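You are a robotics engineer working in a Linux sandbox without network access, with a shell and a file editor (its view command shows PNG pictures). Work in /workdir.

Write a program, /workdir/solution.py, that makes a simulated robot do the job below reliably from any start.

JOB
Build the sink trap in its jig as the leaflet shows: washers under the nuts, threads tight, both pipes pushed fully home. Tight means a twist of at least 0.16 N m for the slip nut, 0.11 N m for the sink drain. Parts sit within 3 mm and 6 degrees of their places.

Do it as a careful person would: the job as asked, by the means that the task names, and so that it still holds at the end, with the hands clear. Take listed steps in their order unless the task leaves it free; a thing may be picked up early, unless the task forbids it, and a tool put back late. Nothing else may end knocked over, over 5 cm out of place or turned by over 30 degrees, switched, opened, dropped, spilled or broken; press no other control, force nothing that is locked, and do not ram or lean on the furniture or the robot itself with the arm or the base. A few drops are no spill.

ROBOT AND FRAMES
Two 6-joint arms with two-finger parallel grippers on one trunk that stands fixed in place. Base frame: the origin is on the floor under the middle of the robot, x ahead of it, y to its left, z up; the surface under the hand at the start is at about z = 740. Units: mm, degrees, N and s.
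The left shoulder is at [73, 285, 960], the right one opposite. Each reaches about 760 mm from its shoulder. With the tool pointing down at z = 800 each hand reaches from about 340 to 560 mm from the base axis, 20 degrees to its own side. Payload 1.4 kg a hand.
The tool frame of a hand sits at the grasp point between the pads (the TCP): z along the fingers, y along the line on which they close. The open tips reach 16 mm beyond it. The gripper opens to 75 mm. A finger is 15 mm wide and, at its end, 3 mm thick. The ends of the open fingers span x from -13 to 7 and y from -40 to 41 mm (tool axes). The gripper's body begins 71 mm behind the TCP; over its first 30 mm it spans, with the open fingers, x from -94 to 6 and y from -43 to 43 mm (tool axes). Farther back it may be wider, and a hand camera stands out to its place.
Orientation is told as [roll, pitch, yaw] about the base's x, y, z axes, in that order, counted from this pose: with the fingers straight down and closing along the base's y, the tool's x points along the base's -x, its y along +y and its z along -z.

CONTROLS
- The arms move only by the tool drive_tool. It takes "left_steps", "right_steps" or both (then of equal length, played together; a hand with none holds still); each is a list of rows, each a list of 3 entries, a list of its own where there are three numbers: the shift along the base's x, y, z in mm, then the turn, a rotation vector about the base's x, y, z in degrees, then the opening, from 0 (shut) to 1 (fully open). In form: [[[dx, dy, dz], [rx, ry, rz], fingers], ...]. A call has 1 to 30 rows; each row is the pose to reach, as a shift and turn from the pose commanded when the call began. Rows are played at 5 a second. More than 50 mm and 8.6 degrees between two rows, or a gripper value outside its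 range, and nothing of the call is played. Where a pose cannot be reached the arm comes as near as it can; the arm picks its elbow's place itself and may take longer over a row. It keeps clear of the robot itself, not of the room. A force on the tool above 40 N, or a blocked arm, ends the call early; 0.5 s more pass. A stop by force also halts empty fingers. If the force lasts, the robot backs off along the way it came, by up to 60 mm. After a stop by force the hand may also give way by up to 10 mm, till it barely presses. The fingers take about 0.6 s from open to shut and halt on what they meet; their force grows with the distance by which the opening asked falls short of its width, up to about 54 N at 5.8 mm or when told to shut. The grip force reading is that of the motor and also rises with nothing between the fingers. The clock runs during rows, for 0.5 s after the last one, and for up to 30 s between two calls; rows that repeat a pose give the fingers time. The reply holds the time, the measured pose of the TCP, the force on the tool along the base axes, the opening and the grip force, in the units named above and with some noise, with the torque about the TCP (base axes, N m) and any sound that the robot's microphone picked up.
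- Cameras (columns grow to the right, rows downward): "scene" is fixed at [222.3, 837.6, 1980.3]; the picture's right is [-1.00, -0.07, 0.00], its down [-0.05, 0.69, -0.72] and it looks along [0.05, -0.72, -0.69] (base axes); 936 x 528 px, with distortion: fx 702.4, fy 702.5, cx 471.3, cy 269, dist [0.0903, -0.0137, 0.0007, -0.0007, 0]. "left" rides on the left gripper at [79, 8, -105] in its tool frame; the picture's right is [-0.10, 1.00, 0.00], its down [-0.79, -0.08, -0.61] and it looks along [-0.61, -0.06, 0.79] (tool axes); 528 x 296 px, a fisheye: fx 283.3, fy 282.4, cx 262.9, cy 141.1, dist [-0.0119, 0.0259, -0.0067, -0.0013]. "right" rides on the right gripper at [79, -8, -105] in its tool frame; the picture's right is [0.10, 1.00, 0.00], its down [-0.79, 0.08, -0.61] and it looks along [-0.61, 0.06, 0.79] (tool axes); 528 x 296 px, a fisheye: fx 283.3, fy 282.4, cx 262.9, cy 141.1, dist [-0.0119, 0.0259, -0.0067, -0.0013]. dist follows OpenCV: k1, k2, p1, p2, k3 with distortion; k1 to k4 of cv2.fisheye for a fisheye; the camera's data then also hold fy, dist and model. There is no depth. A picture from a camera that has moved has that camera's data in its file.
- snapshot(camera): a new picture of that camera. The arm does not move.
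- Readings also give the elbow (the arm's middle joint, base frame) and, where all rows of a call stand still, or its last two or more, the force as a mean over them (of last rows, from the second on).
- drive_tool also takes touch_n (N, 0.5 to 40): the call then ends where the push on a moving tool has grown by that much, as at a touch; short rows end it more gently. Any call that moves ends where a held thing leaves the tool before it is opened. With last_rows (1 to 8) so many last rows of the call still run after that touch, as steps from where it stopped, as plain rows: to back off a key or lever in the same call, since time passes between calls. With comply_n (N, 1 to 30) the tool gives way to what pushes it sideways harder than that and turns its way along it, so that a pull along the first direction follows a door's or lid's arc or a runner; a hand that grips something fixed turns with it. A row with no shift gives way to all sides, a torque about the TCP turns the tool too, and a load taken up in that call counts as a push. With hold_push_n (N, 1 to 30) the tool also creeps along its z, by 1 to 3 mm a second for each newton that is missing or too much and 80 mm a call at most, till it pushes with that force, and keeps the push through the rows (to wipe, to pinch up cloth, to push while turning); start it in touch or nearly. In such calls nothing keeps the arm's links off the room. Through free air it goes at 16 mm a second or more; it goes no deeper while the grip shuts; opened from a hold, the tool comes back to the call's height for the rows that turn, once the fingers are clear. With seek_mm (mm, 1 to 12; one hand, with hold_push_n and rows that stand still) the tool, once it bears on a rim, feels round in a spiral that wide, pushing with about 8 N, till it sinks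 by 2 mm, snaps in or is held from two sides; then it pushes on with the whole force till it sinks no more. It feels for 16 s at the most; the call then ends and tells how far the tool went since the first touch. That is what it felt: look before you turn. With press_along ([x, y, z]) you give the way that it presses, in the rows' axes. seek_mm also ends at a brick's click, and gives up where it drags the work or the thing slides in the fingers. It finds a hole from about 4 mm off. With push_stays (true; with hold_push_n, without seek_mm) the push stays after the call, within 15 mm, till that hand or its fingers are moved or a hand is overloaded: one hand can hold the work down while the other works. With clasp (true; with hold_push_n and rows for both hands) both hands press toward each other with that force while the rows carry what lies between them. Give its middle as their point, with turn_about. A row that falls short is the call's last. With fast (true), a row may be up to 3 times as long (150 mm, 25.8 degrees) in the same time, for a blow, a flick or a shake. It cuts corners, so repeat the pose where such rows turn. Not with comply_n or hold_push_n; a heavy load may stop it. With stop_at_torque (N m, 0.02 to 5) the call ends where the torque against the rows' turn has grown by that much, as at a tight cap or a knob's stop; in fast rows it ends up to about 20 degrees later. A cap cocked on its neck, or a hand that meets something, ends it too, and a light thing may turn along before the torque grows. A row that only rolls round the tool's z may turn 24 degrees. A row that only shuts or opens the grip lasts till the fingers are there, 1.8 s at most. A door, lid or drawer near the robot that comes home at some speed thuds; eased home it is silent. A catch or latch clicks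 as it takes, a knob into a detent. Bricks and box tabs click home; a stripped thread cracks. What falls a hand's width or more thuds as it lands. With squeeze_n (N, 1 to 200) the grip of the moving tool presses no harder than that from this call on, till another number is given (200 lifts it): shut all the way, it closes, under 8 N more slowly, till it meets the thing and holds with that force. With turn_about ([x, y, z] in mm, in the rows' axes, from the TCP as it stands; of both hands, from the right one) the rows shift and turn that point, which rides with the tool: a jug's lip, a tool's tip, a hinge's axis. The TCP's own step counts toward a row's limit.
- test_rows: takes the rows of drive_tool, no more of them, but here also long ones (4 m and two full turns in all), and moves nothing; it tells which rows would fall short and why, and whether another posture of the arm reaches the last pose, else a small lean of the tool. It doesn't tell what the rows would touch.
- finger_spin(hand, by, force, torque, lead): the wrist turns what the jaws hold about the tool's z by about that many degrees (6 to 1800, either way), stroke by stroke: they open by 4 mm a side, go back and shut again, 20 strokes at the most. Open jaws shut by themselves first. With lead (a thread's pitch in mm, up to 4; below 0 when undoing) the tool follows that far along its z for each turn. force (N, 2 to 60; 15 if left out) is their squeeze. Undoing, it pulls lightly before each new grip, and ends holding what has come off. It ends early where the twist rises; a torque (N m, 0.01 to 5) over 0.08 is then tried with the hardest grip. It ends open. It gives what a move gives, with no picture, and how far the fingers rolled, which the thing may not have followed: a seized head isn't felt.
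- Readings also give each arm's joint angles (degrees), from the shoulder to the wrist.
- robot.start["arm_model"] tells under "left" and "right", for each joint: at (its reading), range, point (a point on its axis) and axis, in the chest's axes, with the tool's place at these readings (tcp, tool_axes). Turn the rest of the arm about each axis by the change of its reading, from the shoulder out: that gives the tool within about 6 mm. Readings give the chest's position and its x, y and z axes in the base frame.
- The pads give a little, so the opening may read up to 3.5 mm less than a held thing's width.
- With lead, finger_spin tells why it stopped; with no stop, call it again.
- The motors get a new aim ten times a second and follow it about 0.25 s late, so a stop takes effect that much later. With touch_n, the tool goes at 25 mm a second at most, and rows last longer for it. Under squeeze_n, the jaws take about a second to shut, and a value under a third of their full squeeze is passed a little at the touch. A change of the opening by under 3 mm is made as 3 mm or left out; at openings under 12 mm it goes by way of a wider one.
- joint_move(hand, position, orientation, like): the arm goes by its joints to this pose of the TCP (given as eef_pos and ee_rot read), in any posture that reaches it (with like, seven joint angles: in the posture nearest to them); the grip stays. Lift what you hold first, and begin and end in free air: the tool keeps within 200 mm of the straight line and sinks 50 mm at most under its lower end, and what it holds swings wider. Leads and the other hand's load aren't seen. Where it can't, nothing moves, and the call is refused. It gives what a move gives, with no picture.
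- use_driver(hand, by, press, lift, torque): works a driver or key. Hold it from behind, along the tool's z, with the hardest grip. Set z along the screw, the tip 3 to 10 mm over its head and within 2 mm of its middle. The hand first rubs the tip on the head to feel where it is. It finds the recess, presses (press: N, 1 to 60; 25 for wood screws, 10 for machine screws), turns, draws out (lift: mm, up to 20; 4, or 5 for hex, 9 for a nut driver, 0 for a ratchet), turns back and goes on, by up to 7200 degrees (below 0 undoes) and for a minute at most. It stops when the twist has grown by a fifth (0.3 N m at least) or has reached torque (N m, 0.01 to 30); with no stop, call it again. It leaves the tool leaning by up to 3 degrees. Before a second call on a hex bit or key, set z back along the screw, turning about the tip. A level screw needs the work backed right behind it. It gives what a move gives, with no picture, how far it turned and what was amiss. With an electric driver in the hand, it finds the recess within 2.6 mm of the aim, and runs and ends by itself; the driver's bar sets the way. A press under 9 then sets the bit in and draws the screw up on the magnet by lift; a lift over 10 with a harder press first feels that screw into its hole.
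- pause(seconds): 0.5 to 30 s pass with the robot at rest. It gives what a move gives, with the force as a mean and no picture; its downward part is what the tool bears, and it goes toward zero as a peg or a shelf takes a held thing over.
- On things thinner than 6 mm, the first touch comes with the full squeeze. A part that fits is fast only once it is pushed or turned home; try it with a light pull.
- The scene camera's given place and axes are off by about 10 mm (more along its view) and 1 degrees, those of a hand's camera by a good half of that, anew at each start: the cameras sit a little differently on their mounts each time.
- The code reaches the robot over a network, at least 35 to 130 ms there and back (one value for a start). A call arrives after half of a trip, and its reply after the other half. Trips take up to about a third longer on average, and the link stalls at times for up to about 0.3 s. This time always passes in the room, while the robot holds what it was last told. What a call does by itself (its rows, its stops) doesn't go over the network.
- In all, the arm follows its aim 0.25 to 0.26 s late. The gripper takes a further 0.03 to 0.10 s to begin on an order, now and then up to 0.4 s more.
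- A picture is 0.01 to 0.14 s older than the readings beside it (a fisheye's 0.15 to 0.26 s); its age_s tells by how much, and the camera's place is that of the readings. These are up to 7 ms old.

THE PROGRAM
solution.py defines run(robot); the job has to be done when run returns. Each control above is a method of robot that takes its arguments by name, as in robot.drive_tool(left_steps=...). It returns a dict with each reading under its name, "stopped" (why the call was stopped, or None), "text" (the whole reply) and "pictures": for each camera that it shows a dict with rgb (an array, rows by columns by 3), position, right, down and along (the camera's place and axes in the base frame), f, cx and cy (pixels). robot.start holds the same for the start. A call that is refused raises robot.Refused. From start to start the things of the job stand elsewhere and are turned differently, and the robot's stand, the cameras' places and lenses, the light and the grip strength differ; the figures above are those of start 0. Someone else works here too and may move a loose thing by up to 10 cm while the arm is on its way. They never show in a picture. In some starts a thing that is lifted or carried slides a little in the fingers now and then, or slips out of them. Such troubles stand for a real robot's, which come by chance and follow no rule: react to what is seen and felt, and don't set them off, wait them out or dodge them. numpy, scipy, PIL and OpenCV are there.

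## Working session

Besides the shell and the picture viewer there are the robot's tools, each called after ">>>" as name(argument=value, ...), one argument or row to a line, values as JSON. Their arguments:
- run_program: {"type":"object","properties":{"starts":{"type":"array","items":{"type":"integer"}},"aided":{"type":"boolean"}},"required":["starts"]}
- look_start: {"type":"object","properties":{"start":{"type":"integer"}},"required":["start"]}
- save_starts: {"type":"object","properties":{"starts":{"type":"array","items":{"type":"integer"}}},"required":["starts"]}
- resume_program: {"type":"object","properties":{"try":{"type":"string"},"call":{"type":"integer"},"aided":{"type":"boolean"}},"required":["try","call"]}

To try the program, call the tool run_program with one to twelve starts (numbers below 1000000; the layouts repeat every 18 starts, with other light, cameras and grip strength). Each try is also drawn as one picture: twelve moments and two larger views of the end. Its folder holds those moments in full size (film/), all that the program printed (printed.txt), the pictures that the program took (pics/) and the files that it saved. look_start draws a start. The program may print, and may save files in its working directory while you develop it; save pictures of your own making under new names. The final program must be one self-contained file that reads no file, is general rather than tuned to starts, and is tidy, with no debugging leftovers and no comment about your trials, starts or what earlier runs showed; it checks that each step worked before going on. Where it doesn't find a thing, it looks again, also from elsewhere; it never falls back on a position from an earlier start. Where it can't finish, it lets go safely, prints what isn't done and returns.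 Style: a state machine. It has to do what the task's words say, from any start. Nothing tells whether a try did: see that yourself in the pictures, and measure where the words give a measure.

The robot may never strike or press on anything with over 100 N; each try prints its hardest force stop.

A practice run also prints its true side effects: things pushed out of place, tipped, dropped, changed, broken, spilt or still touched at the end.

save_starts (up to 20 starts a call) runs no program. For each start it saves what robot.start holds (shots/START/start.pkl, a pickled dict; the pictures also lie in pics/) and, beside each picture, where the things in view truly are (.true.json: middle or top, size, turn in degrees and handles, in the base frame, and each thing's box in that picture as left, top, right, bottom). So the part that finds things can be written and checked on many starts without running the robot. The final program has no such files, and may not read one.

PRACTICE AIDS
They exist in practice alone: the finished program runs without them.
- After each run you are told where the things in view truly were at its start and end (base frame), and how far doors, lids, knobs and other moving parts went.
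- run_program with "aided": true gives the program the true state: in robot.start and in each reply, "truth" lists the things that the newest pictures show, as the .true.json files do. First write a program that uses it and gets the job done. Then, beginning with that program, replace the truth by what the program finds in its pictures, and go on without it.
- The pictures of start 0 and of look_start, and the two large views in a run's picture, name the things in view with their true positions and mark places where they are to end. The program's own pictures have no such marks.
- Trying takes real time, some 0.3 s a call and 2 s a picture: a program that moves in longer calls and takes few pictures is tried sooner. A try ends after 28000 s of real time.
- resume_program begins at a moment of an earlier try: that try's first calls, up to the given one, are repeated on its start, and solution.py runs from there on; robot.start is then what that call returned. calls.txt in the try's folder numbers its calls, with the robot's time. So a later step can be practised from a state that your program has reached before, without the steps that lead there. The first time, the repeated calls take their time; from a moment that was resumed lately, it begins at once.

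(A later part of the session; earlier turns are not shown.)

```bash
cd /workdir; ls; ls src dev; wc -l src/*; cat solution.py
```

```text
dev
pics
runs
shots
solution.py
src
start0
dev:
__pycache__
a.txt
arm1.py
arm2.py
b.txt
cache0.pkl
cache1.pkl
cache10.pkl
cache11.pkl
cache12.pkl
cache13.pkl
cache14.pkl
cache15.pkl
cache16.pkl
cache17.pkl
cache2.pkl
cache3.pkl
cache4.pkl
cache5.pkl
cache6.pkl
cache7.pkl
cache8.pkl
cache9.pkl
cal7.pkl
cal7.py
cal8.py
ck.py
col0.py
core.py
find0.py
find1.py
fing.pkl
fing0.py
fing1.py
g.py
jig0.py
jig1.py
jig2.py
jigT.pkl
jigT2.pkl
last.sh
leaf0.py
lib.py
mkb.py
ortho0.py
ov.py
ov0.png
ov1.png
ov2.png
parts1.py
plan0.py
plan15.pkl
plan17.pkl
plan2.pkl
plan7.pkl
plan9.pkl
rec.py
reg.py
rob.py
survey0.py
t1.py
t2.py
tap0.py
truth.py
v.png
v1.py

src:
a_geom.py
b_shapes.py
c_vision.py
d_hand.py
e_kin.py
f_arm.py
g_models.py
h_calibrate.py
i_find.py
j_space.py
k_parts.py
m_bench.py
n_route.py
o_gauge.py
p_handle.py
q_mate.py
r_job.py
   147 src/a_geom.py
   188 src/b_shapes.py
   215 src/c_vision.py
    57 src/d_hand.py
    83 src/e_kin.py
   250 src/f_arm.py
    66 src/g_models.py
   108 src/h_calibrate.py
   196 src/i_find.py
   133 src/j_space.py
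    84 src/k_parts.py
   297 src/m_bench.py
   171 src/n_route.py
    81 src/o_gauge.py
   110 src/p_handle.py
   153 src/q_mate.py
    53 src/r_job.py
  2392 total
import sys; sys.path.insert(0,'/workdir/dev')
from ck import *
def run(robot):
    job,state=begin(robot,('042_start3',454)); s=job.s; a=s.arm; b=job.bench; part=s.part
    for S in (8,10,13,16,20,26,34,45,200):
        s.take_hold(120,S); w=a.opening; s0=s.spin(); d=s.depth(); t0=R[0].last[a.name+'_torque'][2]; tr=tru(part),tru(b.parts[0])[-8:]; out=[]
        for sp in (112,104,96):
            s.swing_to(sp,-2*UP,pace=5); out+=['|',s.spin()-sp,R[0].last[a.name+'_torque'][2]]
        gf=R[0].last[a.name+'_grip_force']; a.relax()
        log(S,'d',d,*tr,'w',w,'gf',gf,'tq0',t0,*out,a.force.round(0))
    s.take_hold(120,5); log(s.depth(),tru(part)); log(R[0].last['text'][-300:])
```

```bash
cd /workdir; cat src/a_geom.py src/b_shapes.py src/c_vision.py
```

```text
import collections
import copy
import functools
import heapq
import itertools

import cv2
import numpy as np
from scipy.optimize import least_squares
from scipy.spatial import ConvexHull
from scipy.spatial.distance import cdist
from scipy.spatial.transform import Rotation

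cv2.setNumThreads(1)

# ---------------------------------------------------------------- geometry
# Lengths are mm, angles degrees, poses 4 x 4 matrices (or stacks of them).

TABLE_Z = 740.0
UP = np.array([0.0, 0.0, 1.0])
IDENTITY = np.eye(4)


def unit(v):
    v = np.asarray(v, float)
    return v / (np.linalg.norm(v, axis=-1, keepdims=True) + 1e-12)


def norm(v):
    return float(np.linalg.norm(v))


def wrap(angle):
    return (angle + 180.0) % 360.0 - 180.0


def heading(v):
    return float(np.degrees(np.arctan2(v[1], v[0])))


def angle_between(a, b):
    return float(np.degrees(np.arccos(np.clip(unit(a) @ unit(b), -1, 1))))


def identities(shape):
    T = np.empty(shape + (4, 4))
    T[...] = IDENTITY
    return T


def shift(x, y=None, z=None):
    v = np.asarray(x if y is None else (x, y, z), float)
    T = identities(v.shape[:-1])
    T[..., :3, 3] = v
    return T


def axis_turn(i, j, angle):
    angle = np.radians(angle)
    T = identities(np.shape(angle))
    T[..., i, i] = T[..., j, j] = np.cos(angle)
    T[..., j, i] = np.sin(angle)
    T[..., i, j] = -T[..., j, i]
    return T


def rot_x(angle):
    return axis_turn(1, 2, angle)


def rot_y(angle):
    return axis_turn(2, 0, angle)


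def rot_z(angle):
    return axis_turn(0, 1, angle)


def turn(vector):
    T = np.eye(4)
    T[:3, :3] = cv2.Rodrigues(np.radians(np.asarray(vector, float)))[0]
    return T


def turn_vector(T):
    return Rotation.from_matrix(T[:3, :3]).as_rotvec(degrees=True)


def nudge(v):
    """Pose from a shift (first three numbers) and a rotation vector (last three)."""
    T = turn(v[3:6])
    T[:3, 3] = v[:3]
    return T


def as_nudge(T):
    """Inverse of nudge, for turns well under 90 degrees."""
    v = (T[..., [2, 0, 1], [1, 2, 0]] - T[..., [1, 2, 0], [2, 0, 1]]) / 2
    sine = np.sqrt(np.sum(v * v, -1)) + 1e-12
    angle = np.degrees(np.arctan2(sine, (T[..., 0, 0] + T[..., 1, 1] + T[..., 2, 2] - 1) / 2))
    return np.concatenate([T[..., :3, 3], v * (angle / sine)[..., None]], -1)


def inv(T):
    back = identities(T.shape[:-2])
    back[..., :3, :3] = T[..., :3, :3].swapaxes(-1, -2)
    back[..., :3, 3:] = -back[..., :3, :3] @ T[..., :3, 3:]
    return back


def apply(T, points):
    """Points moved by one pose, or a list of points moved by each pose of a stack."""
    return np.asarray(points, float) @ T[..., :3, :3].swapaxes(-1, -2) + (T[:3, 3] if T.ndim == 2 else T[..., None, :3, 3])


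def about(point, T):
    """The turn T carried out about a point."""
    return shift(point) @ T @ shift(-np.asarray(point, float))


def swing(a, b):
    """The least turn that takes direction a to direction b."""
    axis = np.cross(unit(a), unit(b))
    if norm(axis) < 1e-9:
        axis = np.cross(a, [1.0, 0.1, 0.0])
    return turn(unit(axis) * angle_between(a, b))


def difference(A, B):
    """Shift and rotation vector, in base axes, that lead from pose A to pose B."""
    return np.concatenate([B[:3, 3] - A[:3, 3], turn_vector(B @ inv(A))])


def displaced(T, v):
    moved = turn(v[3:6]) @ T
    moved[:3, 3] = T[:3, 3] + v[:3]
    return moved


def blend(A, B, share):
    return displaced(A, difference(A, B) * share)


def spun(pose, like):
    """A pose turned about its own z till it is as much like another as it can be."""
    M = inv(pose) @ like
    return pose @ rot_z(np.degrees(np.arctan2(M[1, 0] - M[0, 1], M[0, 0] + M[1, 1])))


# ---------------------------------------------------------------- solids
# A solid gives signed distances, points spread over its surface, and the edges that a camera
# at `eye` could see, as points with their tangents, all in its own frame.

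def line_edge(a, b, step):
    a, b = np.array(a, float), np.array(b, float)
    n = max(1, int(round(norm(b - a) / step)))
    return a + (b - a) * ((np.arange(n) + 0.5) / n)[:, None], np.tile(unit(b - a), (n, 1))


def circle_edge(radius, z, step):
    a = np.linspace(0, 2 * np.pi, max(12, int(2 * np.pi * radius / step)), endpoint=False)
    c, s = np.cos(a), np.sin(a)
    return np.stack([radius * c, radius * s, z + 0 * a], 1), np.stack([-s, c, 0 * a], 1)


def join_edges(edges):
    edges = list(edges) + [(np.zeros((0, 3)), np.zeros((0, 3)))]
    return np.concatenate([e[0] for e in edges]), np.concatenate([e[1] for e in edges])


class Box:
    def __init__(self, low, high):
        low, high = np.minimum(low, high), np.maximum(low, high)
        self.middle, self.half = (low + high) / 2, (high - low) / 2

    def distance(self, P):
        d = np.abs(P - self.middle) - self.half
        x, y, z = d[..., 0], d[..., 1], d[..., 2]
        outside = np.sqrt(np.maximum(x, 0) ** 2 + np.maximum(y, 0) ** 2 + np.maximum(z, 0) ** 2)
        return outside + np.minimum(np.maximum(np.maximum(x, y), z), 0)

    def surface(self, step):
        sides = [np.linspace(-h, h, int(2 * h / step) + 2) for h in self.half]
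        P = np.stack(np.meshgrid(*sides), -1).reshape(-1, 3)
        return self.middle + P[(np.abs(P) == self.half).any(1)]

    def edges(self, eye, step):
        return join_edges([])


class Balls:
    """Rows of x, y, z and radius; only good as an obstacle."""

    def __init__(self, balls):
        self.balls = balls

    def distance(self, P):
        return (cdist(P.reshape(-1, 3), self.balls[:, :3]) - self.balls[:, 3]).min(1).reshape(P.shape[:-1])


class Lines:
    """Straight edges without a body of their own."""

    def __init__(self, *polylines):
        self.pairs = [(a, b) for line in polylines for a, b in zip(line, line[1:])]

    def distance(self, P):
        return 1e3

    def surface(self, step):
        return np.zeros((0, 3))

    def edges(self, eye, step):
        return join_edges(line_edge(a, b, step) for a, b in self.pairs)


class Turned:
    """A solid of revolution about z; the profile runs anticlockwise in (r, z)."""
    CELL, RIM = 0.1, 12.0

    def __init__(self, profile, rings):
        self.profile, self.rings = np.array(profile, float), rings
        self.low = np.array([0.0, self.profile[:, 1].min() - self.RIM])
        self.high = self.profile.max(0) + self.RIM
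        width, height = ((self.high - self.low) / self.CELL).astype(int) + 1
        whole = self.profile.copy()
        whole[whole[:, 0] == 0, 0] = -1
        mask = np.zeros((height, width), np.uint8)
        cv2.fillPoly(mask, [np.round((whole - self.low) / self.CELL).astype(np.int32)], 1)
        self.field = self.CELL * (cv2.distanceTransform(1 - mask, cv2.DIST_L2, 5)
                                  - cv2.distanceTransform(mask, cv2.DIST_L2, 5))

    def distance(self, P):
        r, z = np.hypot(P[..., 0], P[..., 1]), P[..., 2]
        rc, zc = np.minimum(r, self.high[0] - self.CELL), np.clip(z, self.low[1], self.high[1] - self.CELL)
        d = self.field[((zc - self.low[1]) / self.CELL + 0.5).astype(int), (rc / self.CELL + 0.5).astype(int)]
        return d + np.hypot(r - rc, z - zc)

    def surface(self, step):
        rings = [np.linspace(a, b, int(norm(b - a) / step) + 1, endpoint=False)
                 for a, b in zip(self.profile, np.roll(self.profile, -1, 0))]
        return np.vstack([circle_edge(r, z, step)[0] for r, z in np.vstack(rings)])

    def edges(self, eye, step):
        edges = [circle_edge(r, z, step) for r, z in self.rings]
        away, facing = np.hypot(eye[0], eye[1]) + 1e-9, np.arctan2(eye[1], eye[0])
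        for (r0, z0), (r1, z1) in zip(self.profile, np.roll(self.profile, -1, 0)):
            if z1 - z0 < 1.0:
                continue
            cosine = (r0 - (r1 - r0) / (z1 - z0) * (z0 - eye[2])) / away
            if abs(cosine) < 1:
                for a in (facing - np.arccos(cosine), facing + np.arccos(cosine)):
                    c, s = np.cos(a), np.sin(a)
                    edges.append(line_edge((r0 * c, r0 * s, z0), (r1 * c, r1 * s, z1), step))
        return join_edges(edges)


class Elbow:
    """A piece of tube bent about z, from angle 0 to `sweep`."""

    def __init__(self, bend, radius, sweep):
        self.bend, self.radius, self.sweep = bend, radius, np.radians(sweep)

    def distance(self, P):
        x, y = P[..., 0], P[..., 1]
        beyond = np.maximum(-y, y * np.cos(self.sweep) - x * np.sin(self.sweep))
        return np.maximum(np.hypot(np.hypot(x, y) - self.bend, P[..., 2]) - self.radius, beyond)

    def surface(self, step):
        section = apply(shift(self.bend, 0, 0) @ rot_x(90), circle_edge(self.radius, 0, step)[0])
        angles = np.linspace(0, np.degrees(self.sweep), int((self.bend + self.radius) * self.sweep / step) + 2)
        return apply(rot_z(angles), section).reshape(-1, 3)

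    def edges(self, eye, step):
        n = max(4, int(self.bend * self.sweep / step))
        a = (np.arange(n + 1) + 0.5) * self.sweep / (n + 1)
        out = np.stack([np.cos(a), np.sin(a), 0 * a], 1)
        u, v = out @ eye - self.bend, eye[2]
        cosine = self.radius / np.hypot(u, v)
        edges = []
        for side in (-1, 1):
            b = np.arctan2(v, u) + side * np.arccos(np.minimum(cosine, 1))
            P = out * (self.bend + self.radius * np.cos(b))[:, None] + UP * (self.radius * np.sin(b))[:, None]
            smooth = (cosine < 0.8) & (np.linalg.norm(np.gradient(P, axis=0), axis=1) < 2.5 * step)
            edges.append((P[smooth], unit(np.gradient(P, axis=0))[smooth]))
        return join_edges(edges)


class Shape:
    """Solids, each at its pose, within a bounding ball. hue is its colour, if that tells it from all else."""

    def __init__(self, solids, middle, radius, grain=0.8, hue=None):
        self.solids = [s if isinstance(s, tuple) else (s, None) for s in solids]
        self.middle, self.radius, self.grain, self.hue = np.array(middle, float), radius, grain, hue
        self.surfaces = {}

    def distance(self, P):
        d = np.full(P.shape[:-1], 1e3)
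        for solid, T in self.solids:
            d = np.minimum(d, solid.distance(P if T is None else apply(inv(T), P)))
        return d

    def surface(self, step):
        if step not in self.surfaces:
            P = np.vstack([solid.surface(step) if T is None else apply(T, solid.surface(step)) for solid, T in self.solids])
            outermost = np.argsort(-np.linalg.norm(P - self.middle, axis=1))
            self.surfaces[step] = P[outermost[np.unique(np.round(P[outermost] / step), axis=0, return_index=True)[1]]]
        return self.surfaces[step]

    def edges(self, eye, step):
        edges = []
        for solid, T in self.solids:
            if T is None:
                edges.append(solid.edges(eye, step))
            else:
                P, along = solid.edges(apply(inv(T), eye), step)
                edges.append((apply(T, P), along @ T[:3, :3].T))
        return join_edges(edges)

    def hides(self, P, eye, margin=-0.25):
        """Which of the points this shape hides from the eye."""
        ray, length = unit(eye - P), np.linalg.norm(eye - P, axis=1)
        nearest = np.einsum('ij,ij->i', self.middle - P, ray)
        chord = self.radius ** 2 - (np.sum((self.middle - P) ** 2, 1) - nearest ** 2)
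        half = np.sqrt(np.maximum(chord, 0))
        t, end = np.maximum(nearest - half, 0.6), np.minimum(nearest + half, length)
        hidden = np.zeros(len(P), bool)
        live = np.flatnonzero((chord > 0) & (t < end))
        strides = np.arange(6) * self.grain
        while len(live):
            d = self.distance(P[live, None] + ray[live, None] * (t[live, None] + strides)[..., None])
            hidden[live] = d.min(1) < margin
            t[live] += strides[-1] + np.maximum(d[:, -1] - margin, self.grain)
            live = live[~hidden[live] & (t[live] < end[live])]
        return hidden


# ---------------------------------------------------------------- pictures and model fitting

class Picture:
    """One camera picture with its lens model and edge gradients."""

    def __init__(self, data):
        self.rgb = np.asarray(data['rgb'])
        self.height, self.width = self.rgb.shape[:2]
        self.focal = np.array([data['f'], data.get('fy', data['f'])], float)
        self.centre = np.array([data['cx'], data['cy']], float)
        self.dist = np.array(data.get('dist', np.zeros(5)), float)
        self.fisheye = data.get('model') == 'fisheye'
        u, _, vt = np.linalg.svd(np.array([data['right'], data['down'], data['along']], float).T)
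        self.told = shift(data['position'])
        self.told[:3, :3] = u @ vt
        self.pose = self.told
        self.free = np.zeros((self.height, self.width), bool)
        self.free[2:-2, 2:-2] = True

    def project(self, X):
        """Pixels of points given in the camera's frame."""
        k = self.dist
        if self.fisheye:
            r = np.hypot(X[..., 0], X[..., 1]) + 1e-9
            t = np.minimum(np.arctan2(r, X[..., 2]), 1.3)
            s = t * t
            scale = t * (1 + s * (k[0] + s * (k[1] + s * (k[2] + s * k[3])))) / r
            return X[..., :2] * scale[..., None] * self.focal + self.centre
        depth = np.maximum(X[..., 2], 0.4 * np.hypot(X[..., 0], X[..., 1]) + 1e-6)
        x, y = X[..., 0] / depth, X[..., 1] / depth
        s = x * x + y * y
        g = 1 + s * (k[0] + s * (k[1] + s * k[4]))
        return np.stack([x * g + 2 * k[2] * x * y + k[3] * (s + 2 * x * x),
                         y * g + k[2] * (s + 2 * y * y) + 2 * k[3] * x * y], -1) * self.focal + self.centre

    def pixels(self, P):
        return self.project(apply(inv(self.pose), P))

    def rays(self, uv):
        """Directions, in the camera's frame, through pixels."""
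        uv = np.asarray(uv, float)
        K = np.array([[self.focal[0], 0, self.centre[0]], [0, self.focal[1], self.centre[1]], [0, 0, 1]])
        undistort = cv2.fisheye.undistortPoints if self.fisheye else cv2.undistortPoints
        n = undistort(uv.reshape(-1, 1, 2), K, self.dist).reshape(uv.shape)
        return unit(np.concatenate([n, np.ones(n.shape[:-1] + (1,))], -1))

    def on_level(self, uv, z):
        ray = self.rays(uv) @ self.pose[:3, :3].T
        return self.pose[:3, 3] + ray * ((z - self.pose[2, 3]) / np.minimum(ray[..., 2], -0.02))[..., None]

    def shows(self, uv):
        i = np.round(uv).astype(int)
        return self.free[np.clip(i[..., 1], 0, self.height - 1), np.clip(i[..., 0], 0, self.width - 1)]

    def paint(self, image, corners, value):
        """Fill the place of a flat face, given in the camera's frame, in an image of this picture's size."""
        rim = np.linspace(corners, np.roll(corners, -1, 0), 7).swapaxes(0, 1).reshape(-1, 3)
        cv2.fillPoly(image, [np.round(self.project(rim)).astype(np.int32)], value)

    @functools.lru_cache(maxsize=8)
    def gradients(self):
        """Slopes of brightness and of two colour contrasts, and the local brightness to scale them by."""
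        rgb = self.rgb.astype(np.float32)
        grey = rgb.mean(2)
        colour = np.dstack([rgb[..., 0] - rgb[..., 1], 0.6 * (rgb[..., 2] - rgb[..., :2].mean(2))])
        layers = np.dstack([cv2.GaussianBlur(grey, (0, 0), 0.6), 1.6 * cv2.GaussianBlur(colour, (0, 0), 0.9)])
        return (cv2.Scharr(layers, -1, 1, 0) / 32, cv2.Scharr(layers, -1, 0, 1) / 32,
                cv2.GaussianBlur(grey, (0, 0), 4) + 0.3 * float(np.median(grey)) + 5)

    @functools.lru_cache(maxsize=4)
    def close_to(self, hue):
        return cv2.dilate((self.hues == hue).astype(np.float32), cv2.getStructuringElement(cv2.MORPH_ELLIPSE, (5, 5)))

    def edge_strength(self, uv, normal):
        """How strong an edge with these normals is at pixels uv (points by samples by 2)."""
        gx, gy, level = (sample(layer, uv) for layer in self.gradients())
        nx, ny = normal[:, 0, None, None], normal[:, 1, None, None]
        across, along = np.sum((gx * nx + gy * ny) ** 2, -1), np.sum((gy * nx - gx * ny) ** 2, -1)
        return np.sqrt(np.maximum(across - 2 * along, 0)), level


def sample(image, uv):
    uv = uv.astype(np.float32)
    return cv2.remap(image, uv[..., 0], uv[..., 1], cv2.INTER_LINEAR, borderMode=cv2.BORDER_REPLICATE)


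class Outline:
    """The visible edges of a shape in one picture, to be matched with the picture's edges."""
    FAINT, CLEAR = 0.012, 0.05

    def __init__(self, picture, shape, T, others=(), spacing=3.0, mask=True):
        """T is the shape's pose in the camera's frame; others are (shape, pose in that frame)."""
        self.picture, self.hue = picture, shape.hue
        eye = inv(T)[:3, 3]
        P, along = shape.edges(eye, spacing * norm(eye - shape.middle) / picture.focal[0])
        uv = picture.project(apply(T, P))
        inside = np.all((uv > 2) & (uv < [picture.width - 3, picture.height - 3]), 1)
        self.masked = mask
        keep = (picture.shows(uv) if mask else inside) & (np.linalg.norm(np.cross(along, unit(eye - P)), axis=1) > 0.2)
        P, along = P[keep], along[keep]
        keep = ~shape.hides(P, eye)
        P, along = P[keep], along[keep]
        for other, U in others:
            keep = ~other.hides(apply(inv(U) @ T, P), inv(U)[:3, 3])
            P, along = P[keep], along[keep]
        self.points, self.along, self.count = P, along, len(P)

    def projected(self, T):
        uv = self.picture.project(apply(T, self.points))
        d = unit(self.picture.project(apply(T, self.points + 0.1 * self.along)) - uv)
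        return uv, np.stack([d[:, 1], -d[:, 0]], 1)

    def match_at(self, T, offsets):
        """Mean edge match (0 to 1) of the outline when shifted by each of the pixel offsets."""
        uv, normal = self.projected(T)
        every = max(1, self.count // 150)
        uv, normal = uv[::every, None] + offsets, normal[::every]
        strength, level = self.picture.edge_strength(uv, normal)
        match = np.clip((strength / level - 0.5 * self.FAINT) / self.CLEAR, 0, 1) ** 0.7
        return (np.where(self.picture.shows(uv), match, 0.15) if self.masked else match).mean(0)

    def seek(self, T, reach):
        """Find up to three picture edges near each outline point."""
        self.uv, self.normal = self.projected(T)
        steps = np.arange(-reach - 0.5, reach + 0.75, 0.5)
        spots = self.uv[:, None] + self.normal[:, None] * steps[:, None]
        side = np.stack([-self.normal[:, 1], self.normal[:, 0]], 1)[:, None]
        s, level = self.picture.edge_strength(spots, self.normal)
        s = (s + sum(self.picture.edge_strength(spots + k * side, self.normal)[0] for k in (-1.2, 1.2))) / 3
        a, b, c = s[:, :-2], s[:, 1:-1], s[:, 2:]
        peak = np.where((b > a) & (b >= c), b / level[:, 1:-1], 0)
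        if self.masked:
            peak *= self.picture.shows(spots[:, 1:-1])
        if self.hue is not None:
            peak *= sample(self.picture.close_to(self.hue), spots[:, 1:-1])
        place = steps[1:-1] + 0.25 * (c - a) / np.maximum(2 * b - a - c, 1e-6)
        best = np.argsort(-peak, 1)[:, :3]
        peak, self.found = np.take_along_axis(peak, best, 1), np.take_along_axis(place, best, 1)
        self.worth = np.clip((peak - self.FAINT) / self.CLEAR, 0, 1) ** 0.7 * (0.4 + 0.6 * peak / (peak[:, :1] + 1e-9))

    def errors(self, T, scale):
        """Distance of each point from its best edge, and the weight of that match."""
        moved = np.sum((self.picture.project(apply(T, self.points)) - self.uv) * self.normal, 1)
        error = moved[:, None] - self.found
        weight = self.worth / (1 + (error / scale) ** 2) ** 2
        best = np.argmax(weight, 1)[:, None]
        return np.take_along_axis(error, best, 1)[:, 0], np.take_along_axis(weight, best, 1)[:, 0]

    def equations(self, T, scale):
        """Normal equations for a nudge of the shape in its own frame."""
        error, weight = self.errors(T, scale)
        X = apply(T, self.points)
        uv = self.picture.project(X)
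        slope = np.stack([np.sum((self.picture.project(X + 0.01 * e) - uv) * self.normal, 1) for e in np.eye(3)], 1)
        slope = 100 * slope @ T[:3, :3]
        J = np.hstack([slope, np.radians(np.cross(self.points, slope))])
        weight = weight / (1.3 * max(scale, 1.0)) ** 2
        return J.T @ (J * weight[:, None]), J.T @ (error * weight)

    def support(self, T):
        """Share of the outline that lies on picture edges."""
        if self.count < 8:
            return 0.0
        self.seek(T, 2)
        error, weight = self.errors(T, 1.5)
        return float(np.mean((np.abs(error) < 1.2) & (weight > 0.1)))


def fit(poses_of, outlines, spread, stages, x=None):
    """Find the numbers x, expected within `spread` of zero, for which poses_of(x) lays the outlines on the edges.

    Returns x and its information matrix.
    """
    prior = np.diag(1.0 / np.square(spread)) if np.ndim(spread) == 1 else spread
    x = np.zeros(len(prior)) if x is None else np.array(x, float)
    H = prior
    for reach in stages:
        poses = poses_of(x)
        chains = [np.zeros((6, len(x))) for _ in poses]
        for k in range(len(x)):
            for chain, T, U in zip(chains, poses, poses_of(x + 1e-3 * np.eye(len(x))[k])):
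                chain[:, k] = 1e3 * as_nudge(inv(T) @ U)
        used = [i for i, outline in enumerate(outlines) if outline.count >= 8]
        for i in used:
            outlines[i].seek(poses[i], reach)
        for scale in (0.7 * reach, 0.5 * reach, 0.4 * reach):
            H, g = prior.copy(), prior @ x
            for i in used:
                A, b = outlines[i].equations(poses[i], scale)
                H += chains[i].T @ A @ chains[i]
                g += chains[i].T @ b
            x = x - np.linalg.solve(H, g)
            poses = poses_of(x)
    return x, H


def pixel_offsets(radius, step):
    line = np.arange(-int(radius / step), int(radius / step) + 1) * step
    offsets = np.stack(np.meshgrid(line, line), -1).reshape(-1, 2).astype(float)
    return offsets[np.hypot(*offsets.T) <= radius + 1e-6]


def slid(outline, T, radius, count=1):
    """The best poses, best first, that result from sliding the outline over the picture by up to `radius` pixels."""
    offsets = pixel_offsets(radius, 1.5)
    match = outline.match_at(T, offsets) * (1 - 0.2 * (np.hypot(*offsets.T) / radius) ** 2)
    middle = outline.picture.project(apply(T, outline.points.mean(0)))
    poses = []
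    for _ in range(count):
        best = offsets[np.argmax(match)]
        match[np.hypot(*(offsets - best).T) < 5] = -1
        poses.append(swing(*outline.picture.rays(np.array([middle, middle + best]))) @ T)
    return poses
```

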